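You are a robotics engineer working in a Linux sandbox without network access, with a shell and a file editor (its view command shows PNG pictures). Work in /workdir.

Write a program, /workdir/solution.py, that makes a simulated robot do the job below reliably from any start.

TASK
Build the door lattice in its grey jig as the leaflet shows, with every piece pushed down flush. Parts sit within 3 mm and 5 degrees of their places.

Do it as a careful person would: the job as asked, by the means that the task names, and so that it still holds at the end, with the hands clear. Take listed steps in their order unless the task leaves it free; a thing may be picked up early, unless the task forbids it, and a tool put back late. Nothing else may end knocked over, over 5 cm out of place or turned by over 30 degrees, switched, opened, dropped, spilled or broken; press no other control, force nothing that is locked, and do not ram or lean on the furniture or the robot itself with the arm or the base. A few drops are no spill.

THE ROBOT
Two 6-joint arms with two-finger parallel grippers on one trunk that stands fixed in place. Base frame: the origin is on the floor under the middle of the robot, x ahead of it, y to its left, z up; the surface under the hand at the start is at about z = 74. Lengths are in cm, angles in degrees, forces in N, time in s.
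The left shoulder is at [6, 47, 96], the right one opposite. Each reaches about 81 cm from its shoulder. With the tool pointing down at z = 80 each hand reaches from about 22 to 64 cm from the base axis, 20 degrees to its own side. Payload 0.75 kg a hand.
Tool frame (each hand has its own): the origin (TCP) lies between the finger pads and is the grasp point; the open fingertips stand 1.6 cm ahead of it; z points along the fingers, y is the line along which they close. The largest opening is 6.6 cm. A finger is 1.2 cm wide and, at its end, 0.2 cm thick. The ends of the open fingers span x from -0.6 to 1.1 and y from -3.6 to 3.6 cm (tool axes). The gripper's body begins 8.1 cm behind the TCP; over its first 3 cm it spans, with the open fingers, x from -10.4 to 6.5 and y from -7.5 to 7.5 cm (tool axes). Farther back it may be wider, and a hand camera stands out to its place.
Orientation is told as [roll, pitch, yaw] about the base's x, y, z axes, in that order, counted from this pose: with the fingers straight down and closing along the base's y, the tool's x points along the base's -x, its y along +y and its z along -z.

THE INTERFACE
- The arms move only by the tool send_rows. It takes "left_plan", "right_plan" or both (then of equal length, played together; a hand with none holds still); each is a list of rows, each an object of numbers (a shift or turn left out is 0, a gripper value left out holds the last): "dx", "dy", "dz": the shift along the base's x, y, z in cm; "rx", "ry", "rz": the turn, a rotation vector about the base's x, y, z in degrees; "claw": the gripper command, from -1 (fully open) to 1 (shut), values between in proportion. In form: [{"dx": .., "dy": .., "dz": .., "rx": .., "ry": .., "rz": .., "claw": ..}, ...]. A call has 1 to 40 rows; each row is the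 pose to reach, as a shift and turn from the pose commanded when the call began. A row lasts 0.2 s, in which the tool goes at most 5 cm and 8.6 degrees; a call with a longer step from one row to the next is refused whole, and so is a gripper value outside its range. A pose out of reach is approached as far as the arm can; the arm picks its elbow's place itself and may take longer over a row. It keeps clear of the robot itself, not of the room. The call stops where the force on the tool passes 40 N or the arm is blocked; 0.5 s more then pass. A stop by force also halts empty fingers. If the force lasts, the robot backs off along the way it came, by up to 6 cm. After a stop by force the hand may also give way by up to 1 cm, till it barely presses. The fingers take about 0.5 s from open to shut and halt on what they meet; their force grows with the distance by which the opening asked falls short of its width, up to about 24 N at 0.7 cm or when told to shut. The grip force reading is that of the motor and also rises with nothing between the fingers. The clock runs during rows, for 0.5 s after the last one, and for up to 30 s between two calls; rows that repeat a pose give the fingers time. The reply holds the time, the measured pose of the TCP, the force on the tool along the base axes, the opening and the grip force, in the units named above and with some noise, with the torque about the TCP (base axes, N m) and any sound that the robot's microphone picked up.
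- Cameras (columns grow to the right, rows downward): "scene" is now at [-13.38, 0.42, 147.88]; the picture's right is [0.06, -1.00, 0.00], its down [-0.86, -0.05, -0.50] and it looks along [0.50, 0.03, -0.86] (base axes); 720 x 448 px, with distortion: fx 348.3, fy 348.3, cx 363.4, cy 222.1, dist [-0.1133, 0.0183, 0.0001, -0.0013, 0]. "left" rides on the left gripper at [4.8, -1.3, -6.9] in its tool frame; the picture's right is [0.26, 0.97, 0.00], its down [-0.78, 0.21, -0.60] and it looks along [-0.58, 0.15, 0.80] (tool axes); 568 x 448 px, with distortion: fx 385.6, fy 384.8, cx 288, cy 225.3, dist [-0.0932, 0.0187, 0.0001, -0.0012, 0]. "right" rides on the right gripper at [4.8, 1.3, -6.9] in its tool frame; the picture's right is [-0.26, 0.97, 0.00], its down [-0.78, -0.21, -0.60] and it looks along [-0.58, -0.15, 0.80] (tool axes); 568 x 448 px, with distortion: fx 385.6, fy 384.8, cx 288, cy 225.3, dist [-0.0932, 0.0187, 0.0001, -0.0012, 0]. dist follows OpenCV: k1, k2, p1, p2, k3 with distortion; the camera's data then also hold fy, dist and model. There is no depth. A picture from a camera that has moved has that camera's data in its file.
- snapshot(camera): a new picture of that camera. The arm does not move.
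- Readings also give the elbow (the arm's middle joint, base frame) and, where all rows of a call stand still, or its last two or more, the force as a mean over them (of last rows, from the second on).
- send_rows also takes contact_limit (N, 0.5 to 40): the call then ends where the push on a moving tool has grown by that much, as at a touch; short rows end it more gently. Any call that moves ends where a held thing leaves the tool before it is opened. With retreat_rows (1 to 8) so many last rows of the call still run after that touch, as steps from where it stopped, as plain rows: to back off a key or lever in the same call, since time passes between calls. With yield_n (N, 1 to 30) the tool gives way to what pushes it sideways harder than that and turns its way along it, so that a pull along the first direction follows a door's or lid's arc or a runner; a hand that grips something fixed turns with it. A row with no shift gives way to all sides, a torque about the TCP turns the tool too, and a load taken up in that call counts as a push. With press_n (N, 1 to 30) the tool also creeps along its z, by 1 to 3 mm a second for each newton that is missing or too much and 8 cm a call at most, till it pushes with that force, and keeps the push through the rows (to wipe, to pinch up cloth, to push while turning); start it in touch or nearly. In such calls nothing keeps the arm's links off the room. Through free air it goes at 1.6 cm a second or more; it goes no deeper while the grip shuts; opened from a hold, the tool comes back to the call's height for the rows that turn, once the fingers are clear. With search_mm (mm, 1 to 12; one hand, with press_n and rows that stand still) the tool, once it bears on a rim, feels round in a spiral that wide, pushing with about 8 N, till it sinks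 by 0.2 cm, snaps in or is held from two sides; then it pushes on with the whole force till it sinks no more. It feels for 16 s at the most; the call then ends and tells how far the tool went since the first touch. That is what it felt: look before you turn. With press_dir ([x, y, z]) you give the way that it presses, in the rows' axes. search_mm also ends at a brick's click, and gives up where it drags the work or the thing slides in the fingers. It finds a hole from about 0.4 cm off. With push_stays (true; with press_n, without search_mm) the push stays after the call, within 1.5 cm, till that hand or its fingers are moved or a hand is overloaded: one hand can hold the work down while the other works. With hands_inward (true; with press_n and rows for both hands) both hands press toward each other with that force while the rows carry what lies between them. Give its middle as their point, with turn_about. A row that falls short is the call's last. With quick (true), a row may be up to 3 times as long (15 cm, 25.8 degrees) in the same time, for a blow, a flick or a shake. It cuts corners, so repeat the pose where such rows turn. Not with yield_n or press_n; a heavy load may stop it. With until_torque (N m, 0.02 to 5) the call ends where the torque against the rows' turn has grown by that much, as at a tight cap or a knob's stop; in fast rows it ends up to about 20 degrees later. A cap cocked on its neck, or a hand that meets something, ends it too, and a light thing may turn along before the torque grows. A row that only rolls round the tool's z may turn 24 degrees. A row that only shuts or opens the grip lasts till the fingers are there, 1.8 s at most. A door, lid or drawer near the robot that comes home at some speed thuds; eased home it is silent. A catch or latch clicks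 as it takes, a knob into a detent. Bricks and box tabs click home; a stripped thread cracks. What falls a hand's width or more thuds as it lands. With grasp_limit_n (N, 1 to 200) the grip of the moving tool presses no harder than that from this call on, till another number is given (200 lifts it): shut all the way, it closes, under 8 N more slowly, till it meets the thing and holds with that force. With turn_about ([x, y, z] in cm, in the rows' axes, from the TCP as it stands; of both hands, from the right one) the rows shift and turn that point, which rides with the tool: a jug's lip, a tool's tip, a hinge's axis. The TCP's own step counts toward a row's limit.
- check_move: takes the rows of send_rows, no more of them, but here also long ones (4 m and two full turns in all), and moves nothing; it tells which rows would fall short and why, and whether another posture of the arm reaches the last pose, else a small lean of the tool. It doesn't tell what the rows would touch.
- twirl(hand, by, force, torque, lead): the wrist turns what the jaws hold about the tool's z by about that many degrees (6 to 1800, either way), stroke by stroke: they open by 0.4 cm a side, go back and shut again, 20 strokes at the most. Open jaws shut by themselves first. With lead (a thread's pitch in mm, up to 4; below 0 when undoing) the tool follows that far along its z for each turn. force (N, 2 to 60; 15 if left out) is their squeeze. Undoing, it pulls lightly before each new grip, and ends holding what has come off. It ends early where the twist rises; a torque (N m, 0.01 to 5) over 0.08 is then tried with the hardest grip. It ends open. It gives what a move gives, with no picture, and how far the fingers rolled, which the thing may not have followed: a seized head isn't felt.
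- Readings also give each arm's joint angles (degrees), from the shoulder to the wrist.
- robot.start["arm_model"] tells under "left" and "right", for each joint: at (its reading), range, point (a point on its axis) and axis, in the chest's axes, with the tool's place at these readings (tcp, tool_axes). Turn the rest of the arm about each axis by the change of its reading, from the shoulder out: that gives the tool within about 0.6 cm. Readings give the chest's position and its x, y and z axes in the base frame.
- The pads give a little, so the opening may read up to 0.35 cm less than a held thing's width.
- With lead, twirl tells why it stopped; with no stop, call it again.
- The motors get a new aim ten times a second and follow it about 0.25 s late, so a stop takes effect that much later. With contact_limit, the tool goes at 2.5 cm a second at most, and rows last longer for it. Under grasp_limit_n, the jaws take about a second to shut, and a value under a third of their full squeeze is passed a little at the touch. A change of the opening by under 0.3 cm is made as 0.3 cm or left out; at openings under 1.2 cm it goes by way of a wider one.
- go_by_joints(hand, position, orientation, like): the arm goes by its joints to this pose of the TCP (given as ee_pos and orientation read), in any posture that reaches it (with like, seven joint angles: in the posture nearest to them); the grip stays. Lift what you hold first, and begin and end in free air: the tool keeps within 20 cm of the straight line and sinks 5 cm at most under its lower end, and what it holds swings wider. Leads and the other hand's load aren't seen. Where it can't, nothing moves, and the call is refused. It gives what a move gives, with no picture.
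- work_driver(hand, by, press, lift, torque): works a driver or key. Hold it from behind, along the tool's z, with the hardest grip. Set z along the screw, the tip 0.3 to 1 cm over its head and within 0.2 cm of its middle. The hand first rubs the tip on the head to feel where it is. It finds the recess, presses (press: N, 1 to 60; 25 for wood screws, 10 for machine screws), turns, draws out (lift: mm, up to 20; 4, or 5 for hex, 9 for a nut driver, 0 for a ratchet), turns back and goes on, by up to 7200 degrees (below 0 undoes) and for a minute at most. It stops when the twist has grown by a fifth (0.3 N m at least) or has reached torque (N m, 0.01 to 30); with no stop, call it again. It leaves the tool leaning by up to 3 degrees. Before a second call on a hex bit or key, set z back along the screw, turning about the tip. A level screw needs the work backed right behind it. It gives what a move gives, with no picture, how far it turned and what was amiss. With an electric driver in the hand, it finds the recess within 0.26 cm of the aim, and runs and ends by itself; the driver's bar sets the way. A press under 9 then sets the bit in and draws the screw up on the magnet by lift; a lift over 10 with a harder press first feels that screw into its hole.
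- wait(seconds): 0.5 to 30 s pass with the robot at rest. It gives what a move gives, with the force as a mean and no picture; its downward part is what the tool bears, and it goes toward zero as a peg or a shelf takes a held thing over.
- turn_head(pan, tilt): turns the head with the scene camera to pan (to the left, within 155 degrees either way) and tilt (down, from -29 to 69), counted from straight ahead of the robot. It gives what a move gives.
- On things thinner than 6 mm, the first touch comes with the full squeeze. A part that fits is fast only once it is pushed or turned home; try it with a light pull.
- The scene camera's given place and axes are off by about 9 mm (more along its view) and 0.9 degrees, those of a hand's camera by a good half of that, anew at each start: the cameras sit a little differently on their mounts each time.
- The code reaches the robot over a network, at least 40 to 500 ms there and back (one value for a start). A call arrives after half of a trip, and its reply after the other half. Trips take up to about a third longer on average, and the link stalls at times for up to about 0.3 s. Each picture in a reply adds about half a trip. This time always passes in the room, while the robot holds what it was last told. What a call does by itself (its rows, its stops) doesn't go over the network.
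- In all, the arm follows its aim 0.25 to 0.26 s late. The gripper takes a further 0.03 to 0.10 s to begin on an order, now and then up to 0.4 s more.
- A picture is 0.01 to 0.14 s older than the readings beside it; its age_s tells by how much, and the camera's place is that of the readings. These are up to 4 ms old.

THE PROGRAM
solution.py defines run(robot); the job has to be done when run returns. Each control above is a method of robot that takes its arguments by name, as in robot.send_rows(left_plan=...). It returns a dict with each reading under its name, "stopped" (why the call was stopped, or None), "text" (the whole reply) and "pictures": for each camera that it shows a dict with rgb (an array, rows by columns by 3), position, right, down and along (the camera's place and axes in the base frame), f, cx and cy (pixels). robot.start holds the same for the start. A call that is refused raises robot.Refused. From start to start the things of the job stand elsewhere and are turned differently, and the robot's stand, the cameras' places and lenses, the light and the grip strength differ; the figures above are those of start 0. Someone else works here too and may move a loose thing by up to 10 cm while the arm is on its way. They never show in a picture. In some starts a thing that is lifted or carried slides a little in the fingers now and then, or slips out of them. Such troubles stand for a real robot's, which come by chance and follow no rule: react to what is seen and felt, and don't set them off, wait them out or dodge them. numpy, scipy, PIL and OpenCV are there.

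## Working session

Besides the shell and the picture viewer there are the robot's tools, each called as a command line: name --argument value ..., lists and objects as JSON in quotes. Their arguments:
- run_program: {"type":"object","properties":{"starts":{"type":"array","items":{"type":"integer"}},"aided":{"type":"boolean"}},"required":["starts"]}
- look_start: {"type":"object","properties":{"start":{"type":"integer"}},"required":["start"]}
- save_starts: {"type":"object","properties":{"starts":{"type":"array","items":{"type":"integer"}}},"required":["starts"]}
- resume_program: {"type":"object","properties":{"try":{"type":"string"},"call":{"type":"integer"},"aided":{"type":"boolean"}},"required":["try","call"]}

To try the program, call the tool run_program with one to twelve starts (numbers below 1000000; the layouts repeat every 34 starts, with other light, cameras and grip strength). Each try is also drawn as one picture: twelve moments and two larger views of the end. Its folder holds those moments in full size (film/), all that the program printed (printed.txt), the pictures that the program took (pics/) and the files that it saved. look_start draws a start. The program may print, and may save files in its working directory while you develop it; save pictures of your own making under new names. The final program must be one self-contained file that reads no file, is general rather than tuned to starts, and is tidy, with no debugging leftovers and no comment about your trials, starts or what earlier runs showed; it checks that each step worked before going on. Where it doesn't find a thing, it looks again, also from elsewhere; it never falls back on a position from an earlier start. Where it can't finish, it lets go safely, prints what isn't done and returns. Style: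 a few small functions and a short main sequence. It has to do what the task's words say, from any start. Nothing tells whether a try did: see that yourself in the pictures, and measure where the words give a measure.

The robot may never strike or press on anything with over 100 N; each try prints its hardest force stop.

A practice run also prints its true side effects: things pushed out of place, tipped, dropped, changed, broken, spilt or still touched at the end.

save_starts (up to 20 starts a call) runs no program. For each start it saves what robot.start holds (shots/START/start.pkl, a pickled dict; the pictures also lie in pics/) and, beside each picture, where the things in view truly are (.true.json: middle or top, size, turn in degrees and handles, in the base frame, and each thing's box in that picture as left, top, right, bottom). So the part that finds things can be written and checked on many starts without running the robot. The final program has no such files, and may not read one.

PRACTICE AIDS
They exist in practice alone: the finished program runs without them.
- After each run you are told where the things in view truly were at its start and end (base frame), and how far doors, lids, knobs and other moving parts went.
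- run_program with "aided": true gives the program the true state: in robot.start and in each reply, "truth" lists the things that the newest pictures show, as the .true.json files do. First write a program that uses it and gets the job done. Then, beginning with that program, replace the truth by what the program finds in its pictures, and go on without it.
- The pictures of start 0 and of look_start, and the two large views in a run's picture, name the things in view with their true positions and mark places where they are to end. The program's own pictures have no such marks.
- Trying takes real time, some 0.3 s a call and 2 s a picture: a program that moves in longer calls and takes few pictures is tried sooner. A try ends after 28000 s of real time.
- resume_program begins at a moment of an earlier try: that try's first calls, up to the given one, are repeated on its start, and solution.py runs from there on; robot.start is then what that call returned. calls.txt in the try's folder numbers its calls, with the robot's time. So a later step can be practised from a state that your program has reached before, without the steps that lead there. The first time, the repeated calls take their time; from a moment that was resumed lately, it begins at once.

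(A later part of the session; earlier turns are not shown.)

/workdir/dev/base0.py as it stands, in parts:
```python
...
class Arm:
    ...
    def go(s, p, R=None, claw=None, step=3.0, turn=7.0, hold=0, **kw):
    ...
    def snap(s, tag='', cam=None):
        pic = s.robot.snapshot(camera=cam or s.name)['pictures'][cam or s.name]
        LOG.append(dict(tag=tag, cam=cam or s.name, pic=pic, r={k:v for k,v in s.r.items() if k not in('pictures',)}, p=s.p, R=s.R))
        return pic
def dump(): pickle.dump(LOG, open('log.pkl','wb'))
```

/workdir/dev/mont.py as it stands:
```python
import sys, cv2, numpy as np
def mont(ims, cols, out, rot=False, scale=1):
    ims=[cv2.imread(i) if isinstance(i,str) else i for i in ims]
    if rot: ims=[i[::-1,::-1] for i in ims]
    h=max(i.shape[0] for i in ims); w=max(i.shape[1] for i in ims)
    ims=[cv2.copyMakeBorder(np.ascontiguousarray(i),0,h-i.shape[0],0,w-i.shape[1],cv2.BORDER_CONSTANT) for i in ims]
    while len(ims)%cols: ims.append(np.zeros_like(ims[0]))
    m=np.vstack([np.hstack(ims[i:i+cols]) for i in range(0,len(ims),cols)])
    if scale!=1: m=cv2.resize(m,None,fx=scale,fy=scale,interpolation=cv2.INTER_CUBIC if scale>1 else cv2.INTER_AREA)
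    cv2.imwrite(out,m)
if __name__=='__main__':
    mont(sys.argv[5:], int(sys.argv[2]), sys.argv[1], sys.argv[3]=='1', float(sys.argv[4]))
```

View /workdir/tmp/a.png

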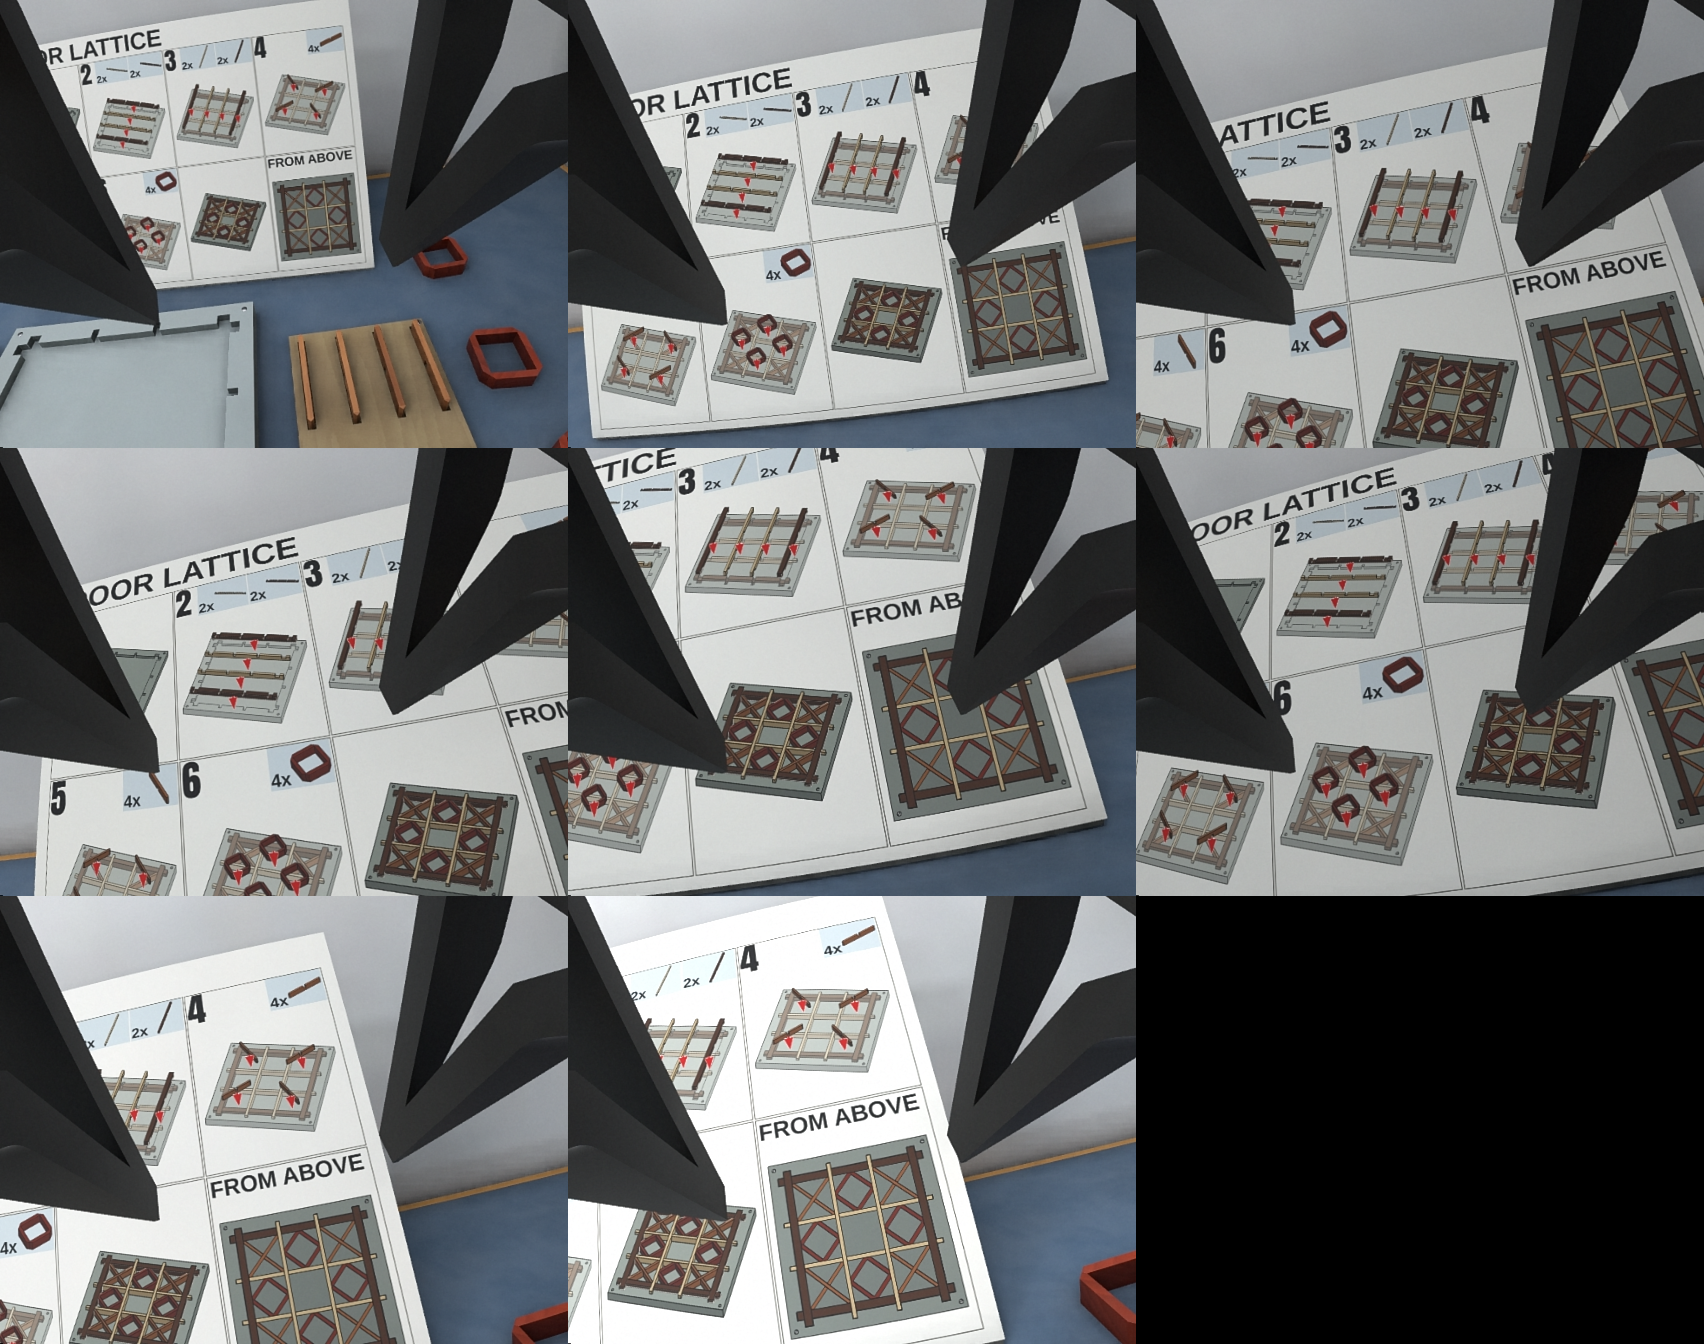

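```bash
cd /workdir; python3 -c "
import cv2,numpy as np,sys
sys.path.insert(0,'dev')
from mont import mont
P='runs/004_start0/pics/'
def crop(f,x,y,w,h,s): 
    i=cv2.imread(P+f)[::-1,::-1]; return cv2.resize(np.ascontiguousarray(i[y:y+h,x:x+w]),None,fx=s,fy=s,interpolation=cv2.INTER_CUBIC)
mont([crop('024_right.png',190,230,220,218,3.3),crop('024_right.png',170,10,180,180,4),crop('014_right.png',160,120,170,170,4.2),crop('019_right.png',0,290,160,158,4.5)],2,'tmp/a.png')
"
```

```text
(no output)
```

View /workdir/tmp/a.png

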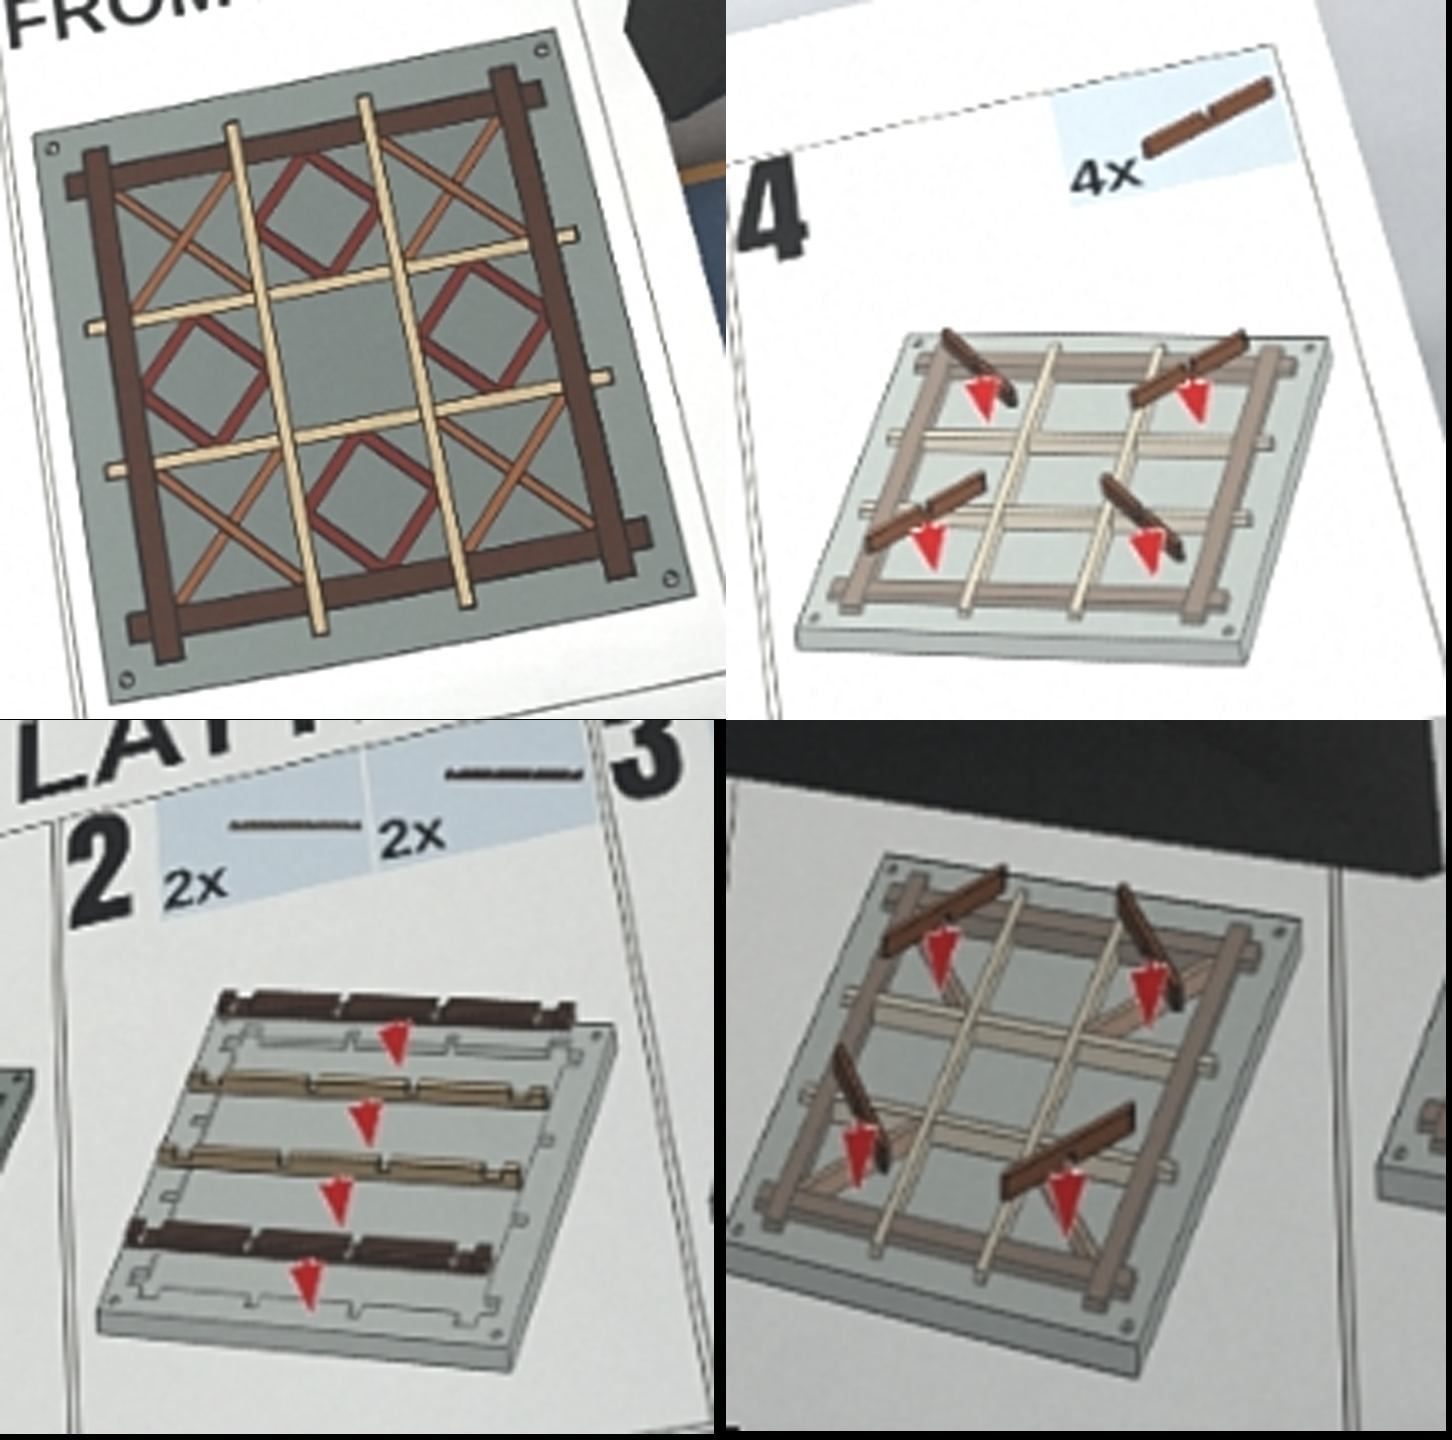

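View /workdir/runs/004_start0/film.png

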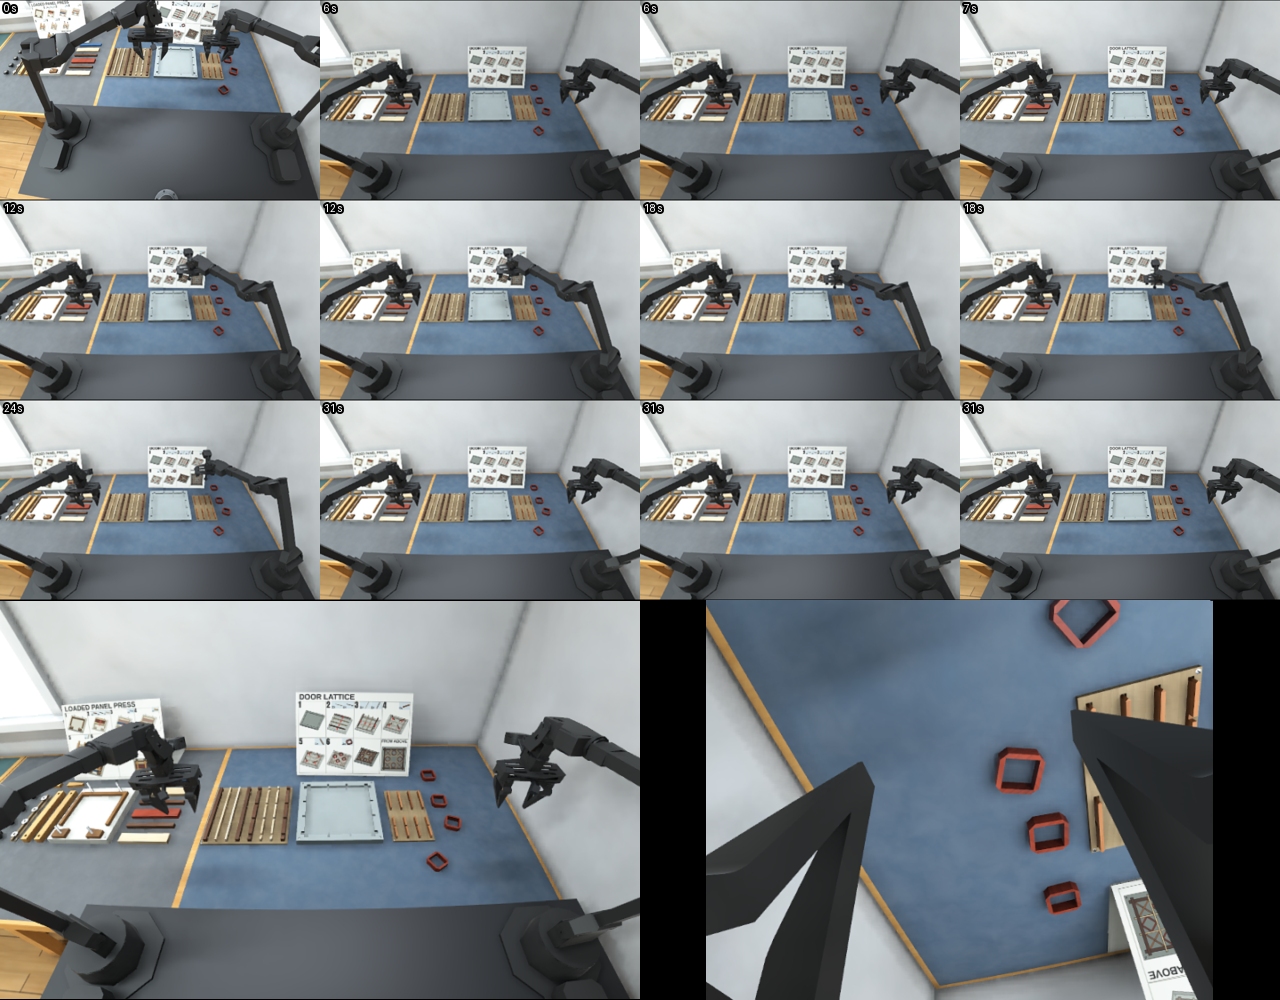

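```bash
cd /workdir; cat > dev/kin.py <<'EOF'
import numpy as np, pickle
from scipy.spatial.transform import Rotation as Rot
R0 = np.diag([-1., 1., -1.])
def ori(rpy): return Rot.from_euler('xyz', rpy, degrees=True).as_matrix() @ R0
def fk(model, q, chest=(0,0,96)):
    R = np.eye(3); t = np.zeros(3)
    for i in range(7):
        ax = np.array(model['axis'][i])
        if not ax.any(): continue
        ax = ax/np.linalg.norm(ax); pt = np.array(model['point'][i])
        Ri = Rot.from_rotvec(ax*np.radians(q[i]-model['at'][i])).as_matrix()
        t = t + R@(pt-Ri@pt); R = R@Ri
    return R@np.array(model['tcp'])+t+chest, R@np.array(model['tool_axes']).T
if __name__=='__main__':
    s=pickle.load(open('shots/0/start.pkl','rb'))
    for h in ('left','right'):
        m=s['arm_model'][h]
        # zero config
        R=np.eye(3);t=np.zeros(3)
        for i in range(7):
            ax = np.array(m['axis'][i])
            if not ax.any(): continue
            pt=np.array(m['point'][i]); print(h,i,np.round(R@pt+t,2),np.round(R@ax,3))
            Ri = Rot.from_rotvec(ax/np.linalg.norm(ax)*np.radians(-m['at'][i])).as_matrix()
            t = t + R@(pt-Ri@pt); R = R@Ri
        print(fk(m,[0]*7))
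    for e in pickle.load(open('runs/004_start0/log.pkl','rb')):
        p,R=fk(s['arm_model']['right'],e['r']['right_joint angles'])
        print(np.round(p-e['r']['right_ee_pos'],2), np.round(Rot.from_matrix(R@ori(e['r']['right_orientation']).T).as_rotvec(degrees=True),2))
        if e['cam']=='right':
            Rt=ori(e['r']['right_orientation']); pic=e['pic']
            print('   ',np.round(Rt.T@(pic['position']-e['r']['right_ee_pos']),2), np.round(Rt.T@pic['right'],4), np.round(Rt.T@pic['along'],4))
EOF
python3 dev/kin.py
cat dev/base0.py > solution.py; cat >> solution.py <<'EOF'
def lean(az, tilt, yaw):
    a=np.radians(az)
    return Rot.from_rotvec(np.radians(tilt)*np.array([np.sin(a),-np.cos(a),0])).as_matrix()@ori([0,0,yaw])
def run(robot):
    L, R = Arm(robot,'left'), Arm(robot,'right')
    R.go([35,-40,100], ori([0,0,0]))
    for p,o in [([44,23,100],(0,0,0)),([48,23,92],(0,0,0)),([50,17,85],(0,0,0)),([50,28,85],(0,0,0)),([56,24,84],(0,0,0)),([45,23,82],(0,0,0)),
                ([56,32,86],(0,0,-70)),([54,22,84],(0,0,-70)),([50,14,84],(0,0,-60)),([46,8,90],(0,0,-45)),([44,2,98],(-45,10,-20)),([52,2,86],(-45,20,-45))]:
        L.go(p, lean(*o), hold=1); L.snap('s')
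    L.go([35,35,100], ori([0,0,0]))
    for p,o in [([46,-28,98],(0,0,0)),([50,-28,86],(0,0,0)),([56,-28,83],(0,0,0)),([54,-32,83],(0,0,70)),([58,-32,83],(0,0,80)),([48,-42,83],(0,0,0)),([55,-42,82],(0,0,0)),([50,-18,92],(0,0,45)),
                ([44,-8,98],(45,5,10)),([46,-8,86],(45,5,10)),([52,-14,84],(45,5,70)),([52,-14,82],(45,5,0)),([60,-12,84],(45,25,20))]:
        R.go(p, lean(*o), hold=1); R.snap('s')
    R.go([38,-8,92], lean(0,0,0), hold=1)
    L.go([38,15,95], lean(-90,45,-90), hold=1); L.snap('g')
    R.go([38,-8,92], lean(0,0,0), claw=1, hold=4); L.snap('g'); R.snap('g')
    R.go([38,-8,92], lean(0,0,90), hold=1); L.snap('g')
    R.go([38,-8,92], lean(0,0,90), claw=-1, hold=4); L.snap('g')
    R.go([38,-8,92], lean(0,0,90), claw=0.7, hold=4); L.snap('g'); R.snap('g')
    dump()
EOF
```

```text
left 0 [ 6.  47.  -4.8] [ 0.  0. -1.]
left 1 [ 6. 47.  0.] [-0.  1.  0.]
left 3 [11.96 47.   29.99] [-0.  1. -0.]
left 4 [11.95 47.   50.  ] [-0. -0. -1.]
left 5 [11.95 47.   60.  ] [ 0.  1. -0.]
left 6 [11.96 47.   70.49] [ 0. -0. -1.]
(array([ 11.94650362,  47.00205055, 175.9795398 ]), array([[ 9.99969847e-01,  7.61661686e-04, -8.09751658e-04],
       [-7.59315879e-04,  9.99984713e-01,  1.03325772e-04],
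       [ 7.98769458e-04, -5.56456074e-05,  1.00003285e+00]]))
right 0 [  6.   -47.    -4.81] [0. 0. 1.]
right 1 [  6. -47.   0.] [0. 1. 0.]
right 3 [ 11.95 -47.    29.99] [0. 1. 0.]
right 4 [ 11.94 -47.    50.  ] [ 0. -0.  1.]
right 5 [ 11.95 -47.    60.  ] [-0.  1.  0.]
right 6 [ 11.95 -47.    70.48] [ 0. -0.  1.]
(array([ 11.94118431, -47.00160549, 175.97940387]), array([[ 1.00002456e+00, -7.98243992e-04, -7.49207238e-04],
       [ 8.79349422e-04,  1.00001441e+00, -1.91691357e-05],
       [ 7.14559014e-04, -1.18884139e-05,  1.00001887e+00]]))
[-0.02  0.   -0.01] [-0.05 -0.02 -0.06]
[-0.02  0.02 -0.05] [-0.07  0.11  0.02]
    [ 4.65  1.3  -6.91] [-0.2567  0.9666  0.0015] [-0.5782 -0.1549  0.801 ]
[ 0.03 -0.01  0.01] [ 0.01 -0.07  0.01]
    [ 4.67  1.28 -6.87] [-0.2557  0.9668 -0.0012] [-0.5803 -0.1526  0.8   ]
[-0.01 -0.03 -0.08] [ 0.01  0.12 -0.09]
    [ 4.65  1.27 -6.87] [-0.2545  0.9671 -0.0048] [-0.5859 -0.1501  0.7964]
[ 0.   -0.04  0.06] [ 0.03 -0.01  0.01]
    [ 4.79  1.27 -6.96] [-0.2537  0.9673 -0.003 ] [-0.5764 -0.1486  0.8036]
[ 0.01  0.04 -0.03] [0.02 0.02 0.05]
    [ 4.77  1.24 -6.96] [-2.572e-01  9.663e-01 -9.000e-04] [-0.576  -0.1526  0.8031]
[ 0.02 -0.02  0.07] [-0.01 -0.1  -0.04]
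    [ 4.7   1.22 -6.88] [-2.542e-01  9.672e-01  7.000e-04] [-0.5803 -0.1531  0.7998]
[0.03 0.02 0.02] [ 0.05 -0.02  0.03]
    [ 4.8   1.23 -6.95] [-2.549e-01  9.670e-01  3.000e-04] [-0.5746 -0.1516  0.8043]
[0.01 0.06 0.02] [ 0.02  0.   -0.01]
    [ 4.84  1.26 -6.84] [-0.2543  0.9672  0.0016] [-0.5774 -0.1531  0.802 ]
```

run_program --starts '[0]'

```text
start 0: the program ran to its end; ended at 96 s after 65 calls; force stops 0; side effects: none; picture: runs/005_start0/film.png
truly, at the start (base frame, cm): 
truly, at the end (base frame, cm): 
2, 0.4, 69.3, 20.8] w 6.6 
right cmd [ 54. -32.  83.] [ 0.  0. 70.] got [53.63, -31.89, 81.98] [2.6, 0.5, 69.7] F [11.6, 3.5, -2.3] q [17.2, 40.0, 0.0, 76.1, 1.2, 66.3, -53.1] w 6.6 
right cmd [ 58. -32.  83.] [ 0.  0. 80.] got [57.36, -31.83, 82.74] [2.0, -0.4, 80.0] F [-13.0, -3.1, 0.6] q [16.0, 46.2, 0.0, 62.8, 1.3, 72.7, -64.4] w 6.6 
right cmd [ 48. -42.  83.] [0. 0. 0.] got [47.67, -41.72, 82.59] [0.6, 0.8, 0.6] F [9.3, 0.6, -3.5] q [6.9, 25.4, 0.0, 101.4, 0.8, 54.0, 5.8] w 6.6 
right cmd [ 55. -42.  82.] [0. 0. 0.] got [54.39, -41.69, 81.99] [0.6, 0.4, -0.1] F [-9.3, -0.8, 0.9] q [6.0, 36.4, 0.0, 82.7, 0.8, 61.2, 5.6] w 6.6 
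right cmd [ 50. -18.  92.] [ 0.  0. 45.] got [49.68, -17.86, 91.91] [1.2, 0.5, 44.8] F [-11.1, -7.4, -1.7] q [33.3, 37.7, 0.0, 60.4, 1.1, 82.7, -11.7] w 6.6 
right cmd [44. -8. 98.] [ 2.9 -4.1  9.9] got [44.06, -7.98, 97.17] [2.7, -3.5, 10.2] F [3.4, 3.5, 0.7] q [45.7, 37.5, 0.0, 50.7, 0.1, 87.4, 35.3] w 6.6 
right cmd [46. -8. 86.] [ 2.9 -4.1  9.9] got [45.84, -7.87, 86.26] [3.3, -4.6, 9.9] F [0.4, 1.5, 2.4] q [44.4, 43.2, 0.0, 61.5, 0.2, 69.7, 34.3] w 6.6 
right cmd [ 52. -14.  84.] [-2.1 -4.5 70.1] got [51.48, -14.15, 83.74] [-0.4, -4.1, 69.7] F [-12.4, -8.7, 0.9] q [35.1, 47.1, 0.0, 59.2, 2.1, 70.1, -35.2] w 6.6 
right cmd [ 52. -14.  82.] [ 3.5 -3.5 -0.1] got [52.09, -14.23, 82.11] [3.8, -4.0, -0.1] F [3.0, 1.9, 2.2] q [35.1, 48.0, 0.0, 60.8, 0.9, 65.8, 34.7] w 6.6 
right cmd [ 60. -12.  84.] [ 11.1 -22.5  17.8] got [59.51, -12.19, 83.37] [11.5, -21.7, 17.6] F [-12.6, -7.7, 1.2] q [31.1, 51.1, 0.0, 55.6, 8.3, 49.9, 7.2] w 6.6 
right cmd [38. -8. 92.] [0. 0. 0.] got [38.09, -8.02, 91.06] [-0.6, -0.1, 0.3] F [8.0, 10.1, -1.2] q [50.7, 33.2, 0.0, 69.9, -0.4, 77.4, 50.5] w 6.6 
left cmd [38. 15. 95.] [ -0. -45. -90.] got [37.68, 15.51, 95.01] [-2.8, -44.8, -88.3] F [-6.5, 3.7, 0.4] q [28.4, 9.7, 0.0, 111.2, 54.7, 50.9, -94.3] w 6.6 
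right cmd [38. -8. 92.] [0. 0. 0.] got [37.92, -8.17, 91.1] [-0.9, 0.2, 0.2] F [4.2, 3.7, -0.7] q [50.7, 33.1, 0.0, 70.1, -0.3, 77.7, 50.6] w 0.0 
right cmd [38. -8. 92.] [ 0.  0. 90.] got [37.67, -8.14, 91.63] [1.9, 0.4, 89.7] F [-3.9, -5.0, -1.5] q [50.4, 33.0, 0.0, 69.1, 1.2, 79.4, -39.6] w 0.0 
right cmd [38. -8. 92.] [ 0.  0. 90.] got [37.7, -8.16, 91.76] [2.0, 0.5, 89.8] F [-7.5, -7.7, -1.3] q [50.3, 33.1, 0.0, 68.8, 1.3, 79.8, -39.8] w 6.56 
right cmd [38. -8. 92.] [ 0.  0. 90.] got [37.81, -8.1, 91.78] [1.8, 0.3, 89.8] F [-5.4, -5.8, -1.6] q [50.3, 33.1, 0.0, 68.8, 1.2, 79.6, -39.8] w 1.02
```

```bash
cd /workdir; cat > dev/showlog.py <<'EOF'
import sys,pickle,cv2,numpy as np
sys.path.insert(0,'/workdir/dev')
from mont import mont
def load(run): 
    import glob
    return pickle.load(open(glob.glob(f'/workdir/runs/{int(run):03d}_*/log.pkl')[0],'rb'))
if __name__=='__main__':
    L=load(sys.argv[1]); idx=eval(sys.argv[2]); ims=[]
    for i in idx:
        e=L[i]; im=np.ascontiguousarray(e['pic']['rgb'][::-1,::-1,::-1] if e['cam']!='scene' else e['pic']['rgb'][:,:,::-1])
        cv2.putText(im,f"{i} {e['tag']}",(5,20),0,0.6,(0,255,255),2); ims.append(im)
    mont(ims,int(sys.argv[3]),'/workdir/tmp/a.png',scale=float(sys.argv[4]) if len(sys.argv)>4 else 1)
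EOF
python3 dev/showlog.py 5 "range(12)" 3
```

```text
(no output)
```

View /workdir/tmp/a.png

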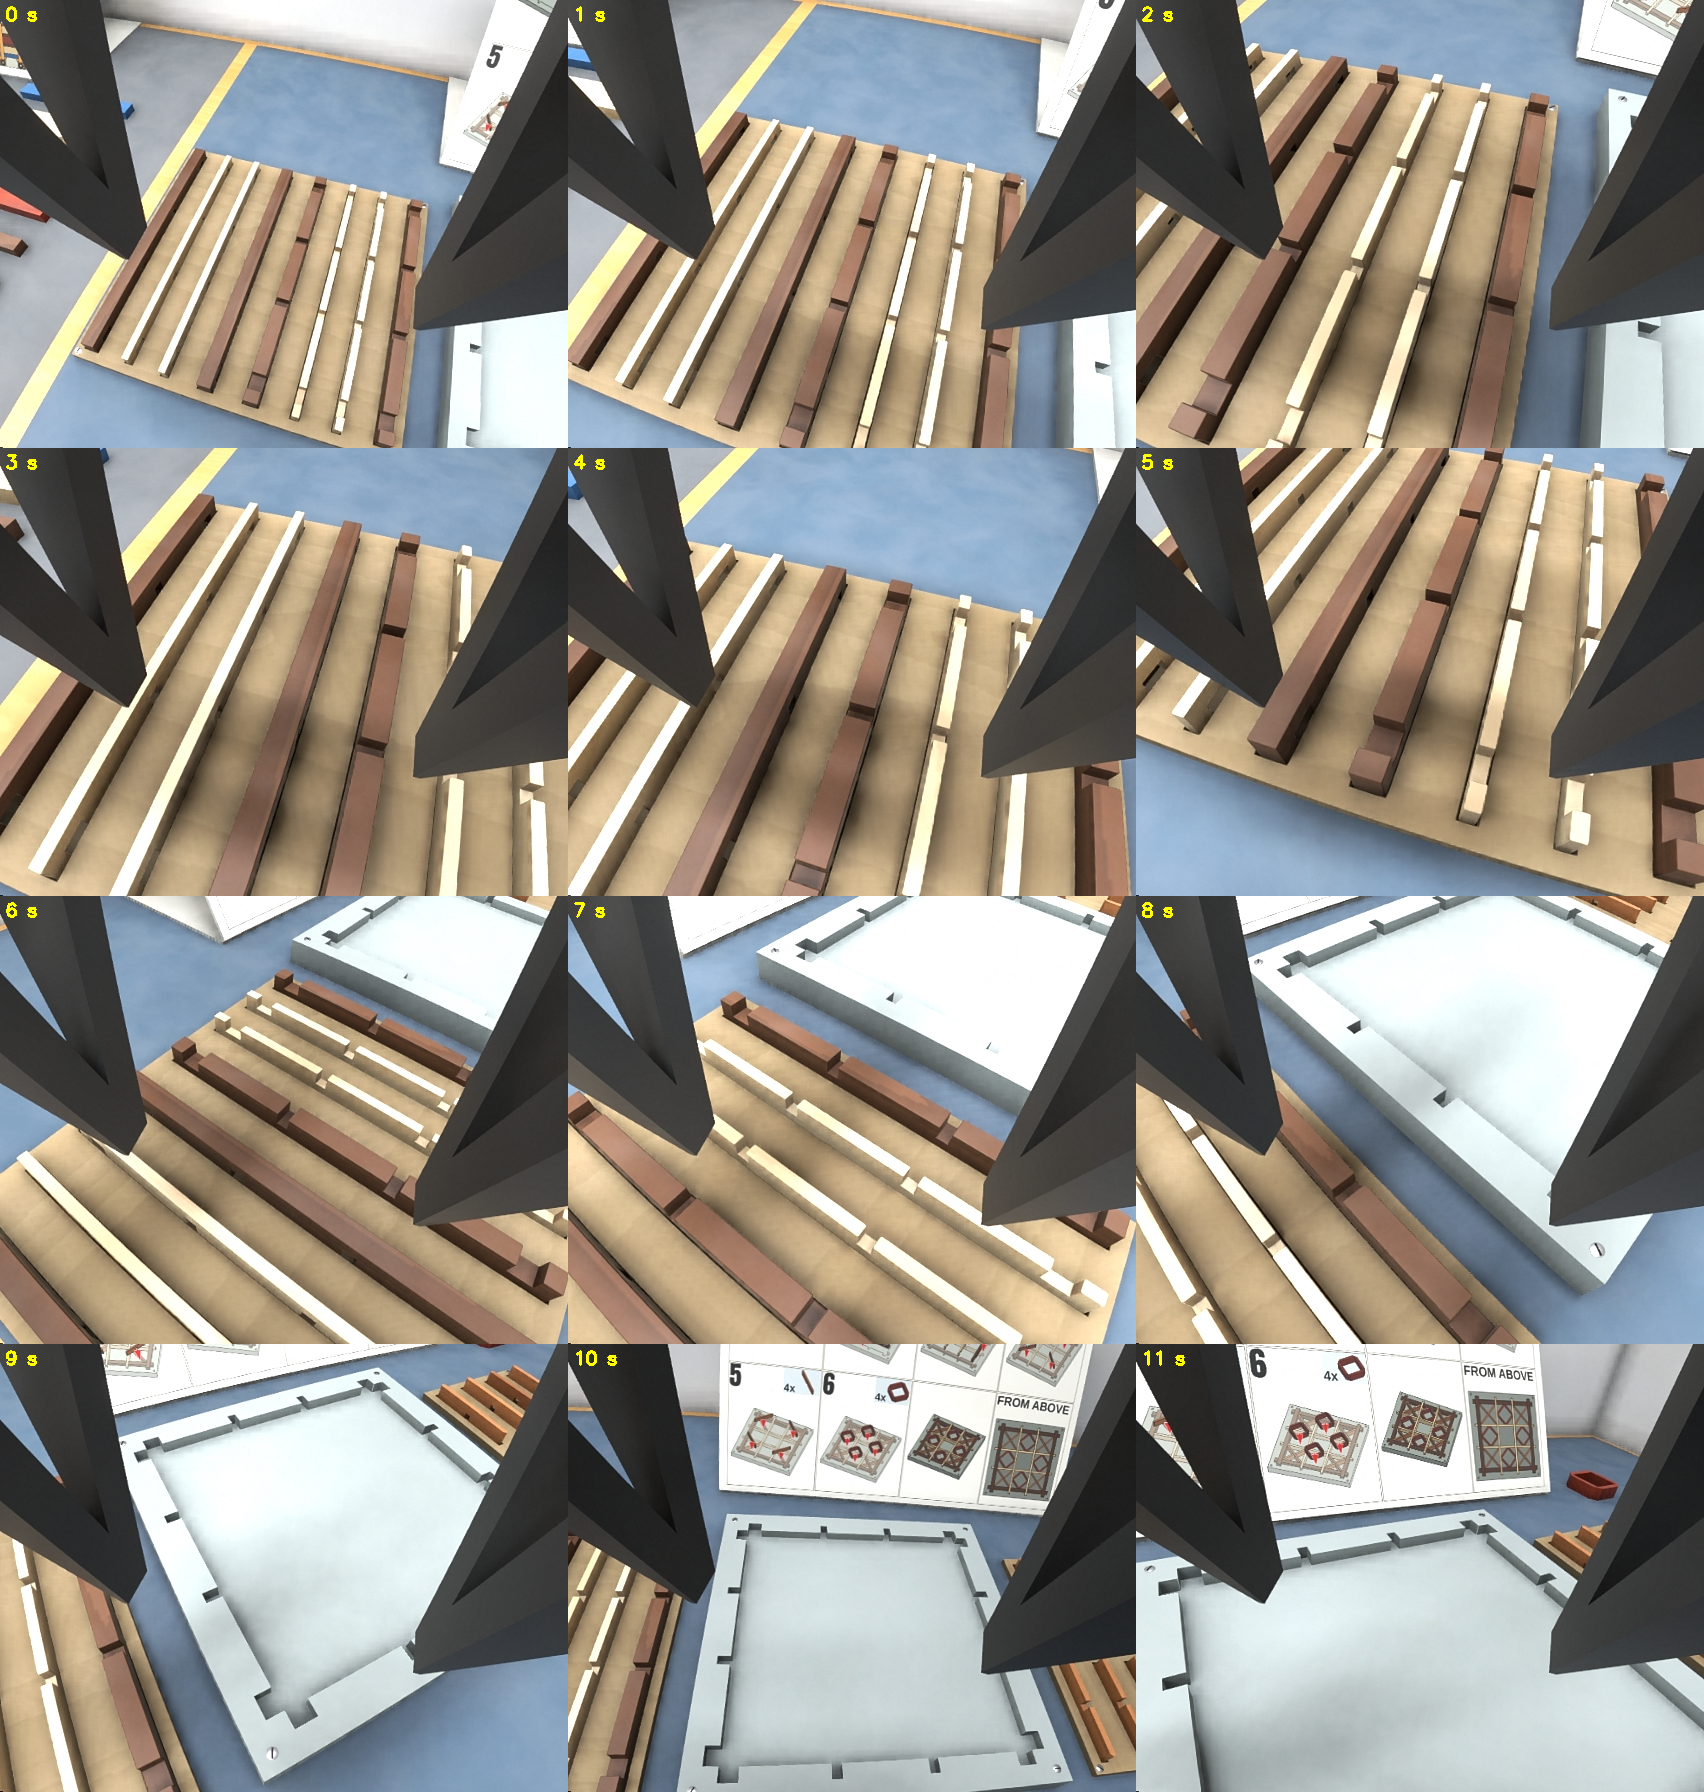

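```bash
cd /workdir; python3 dev/showlog.py 5 "range(12,24)" 3
```

```text
(no output)
```

View /workdir/tmp/a.png

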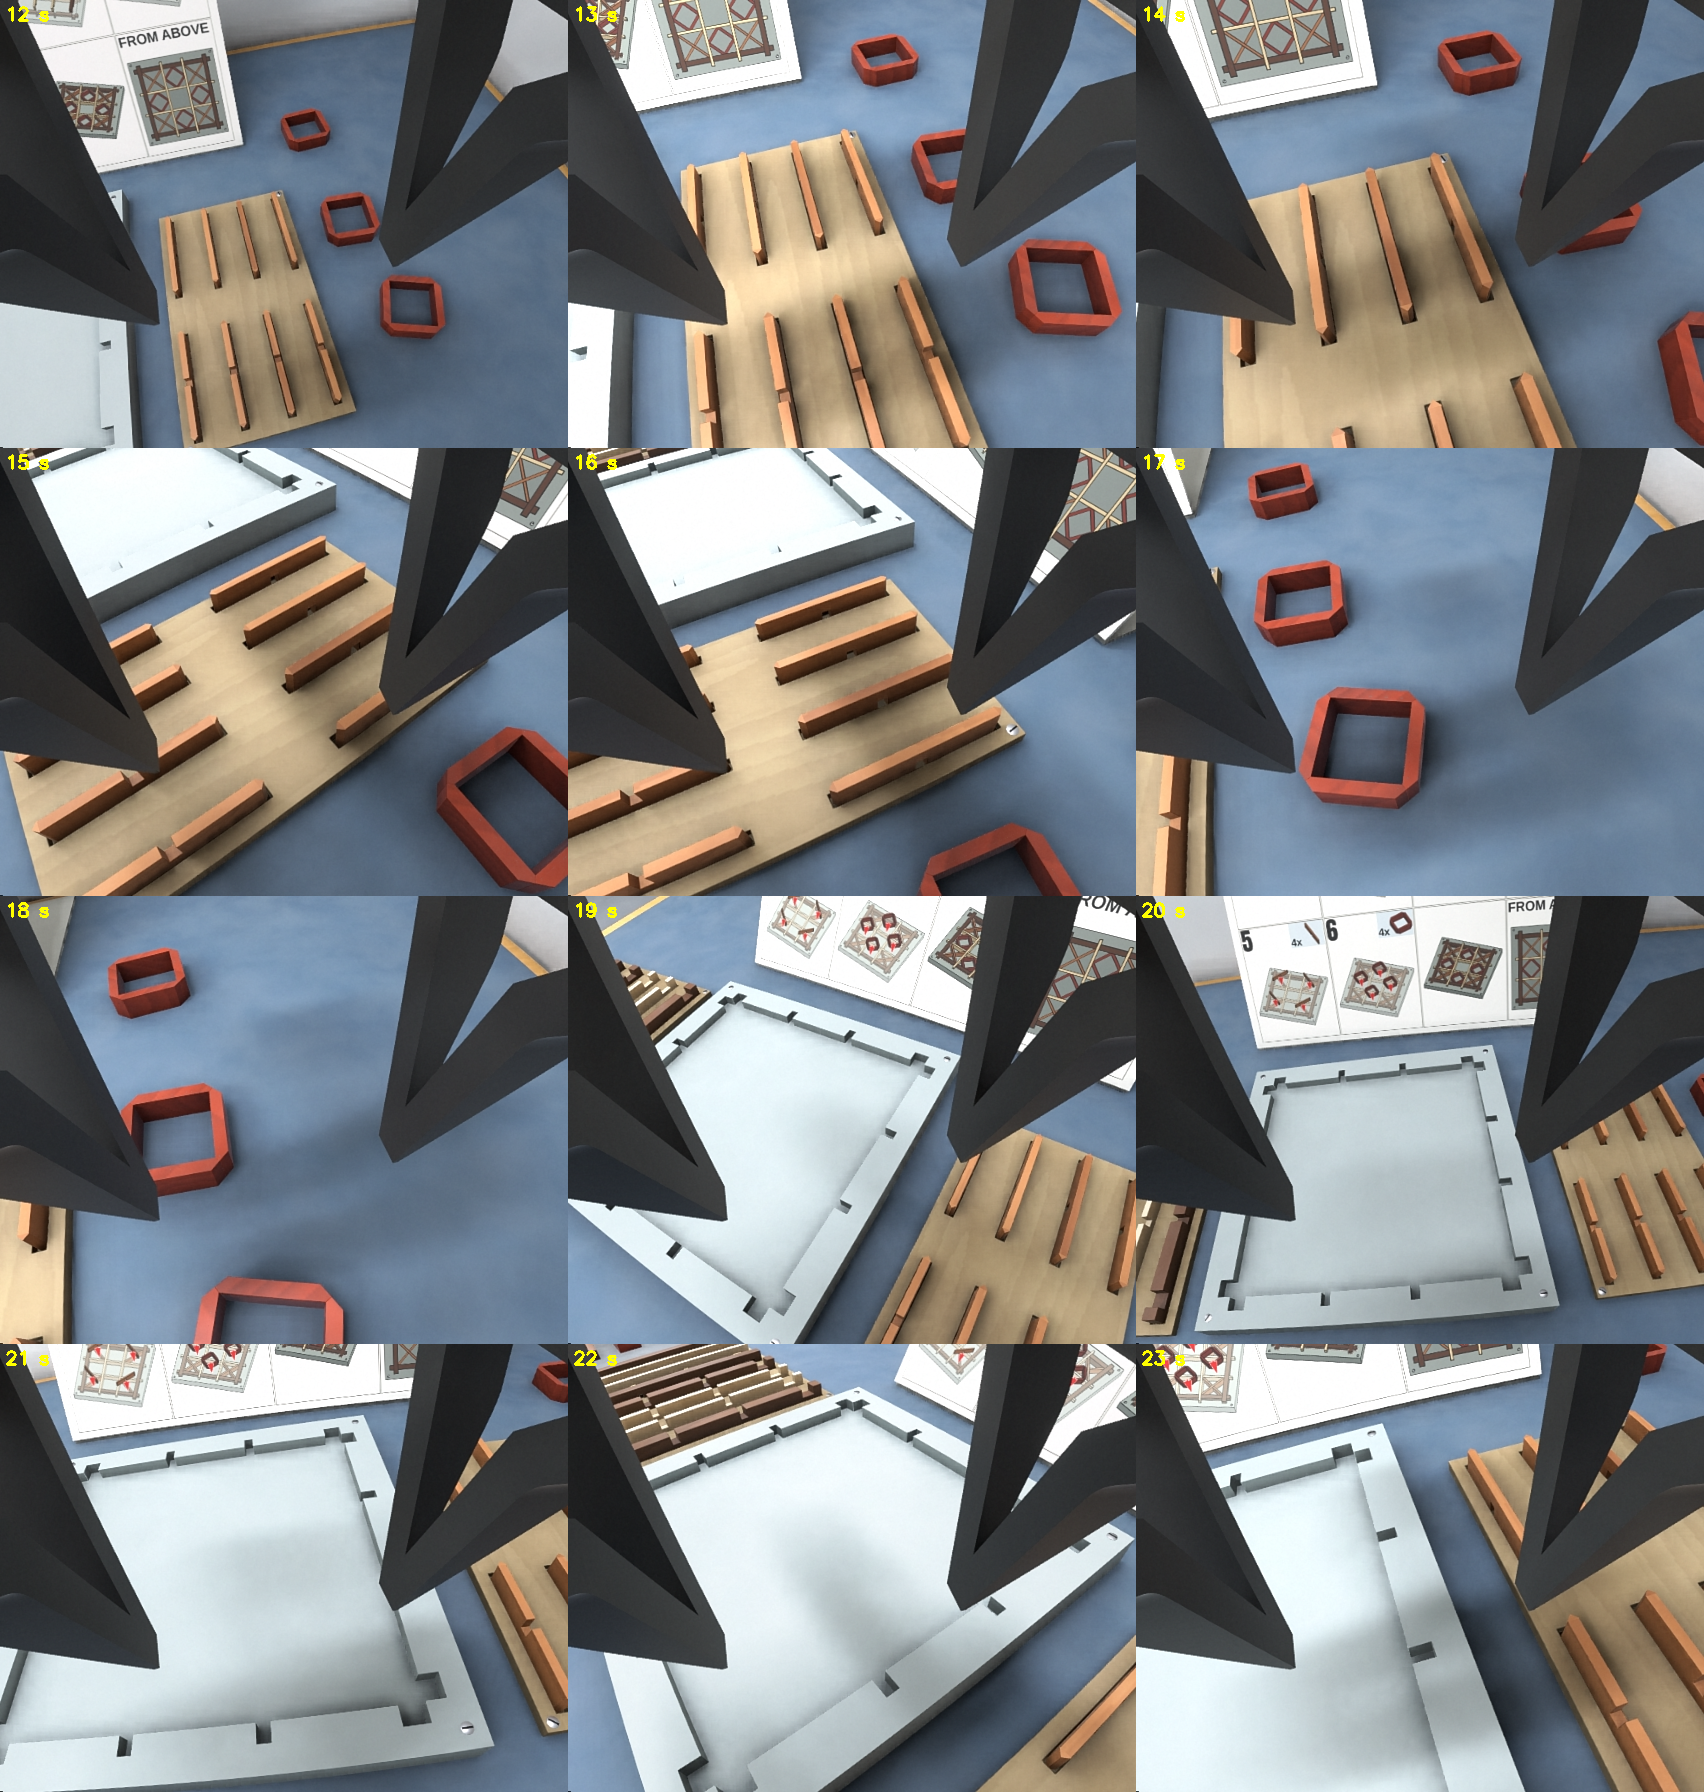

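```bash
cd /workdir; python3 dev/showlog.py 5 "range(25,32)" 3
```

```text
(no output)
```

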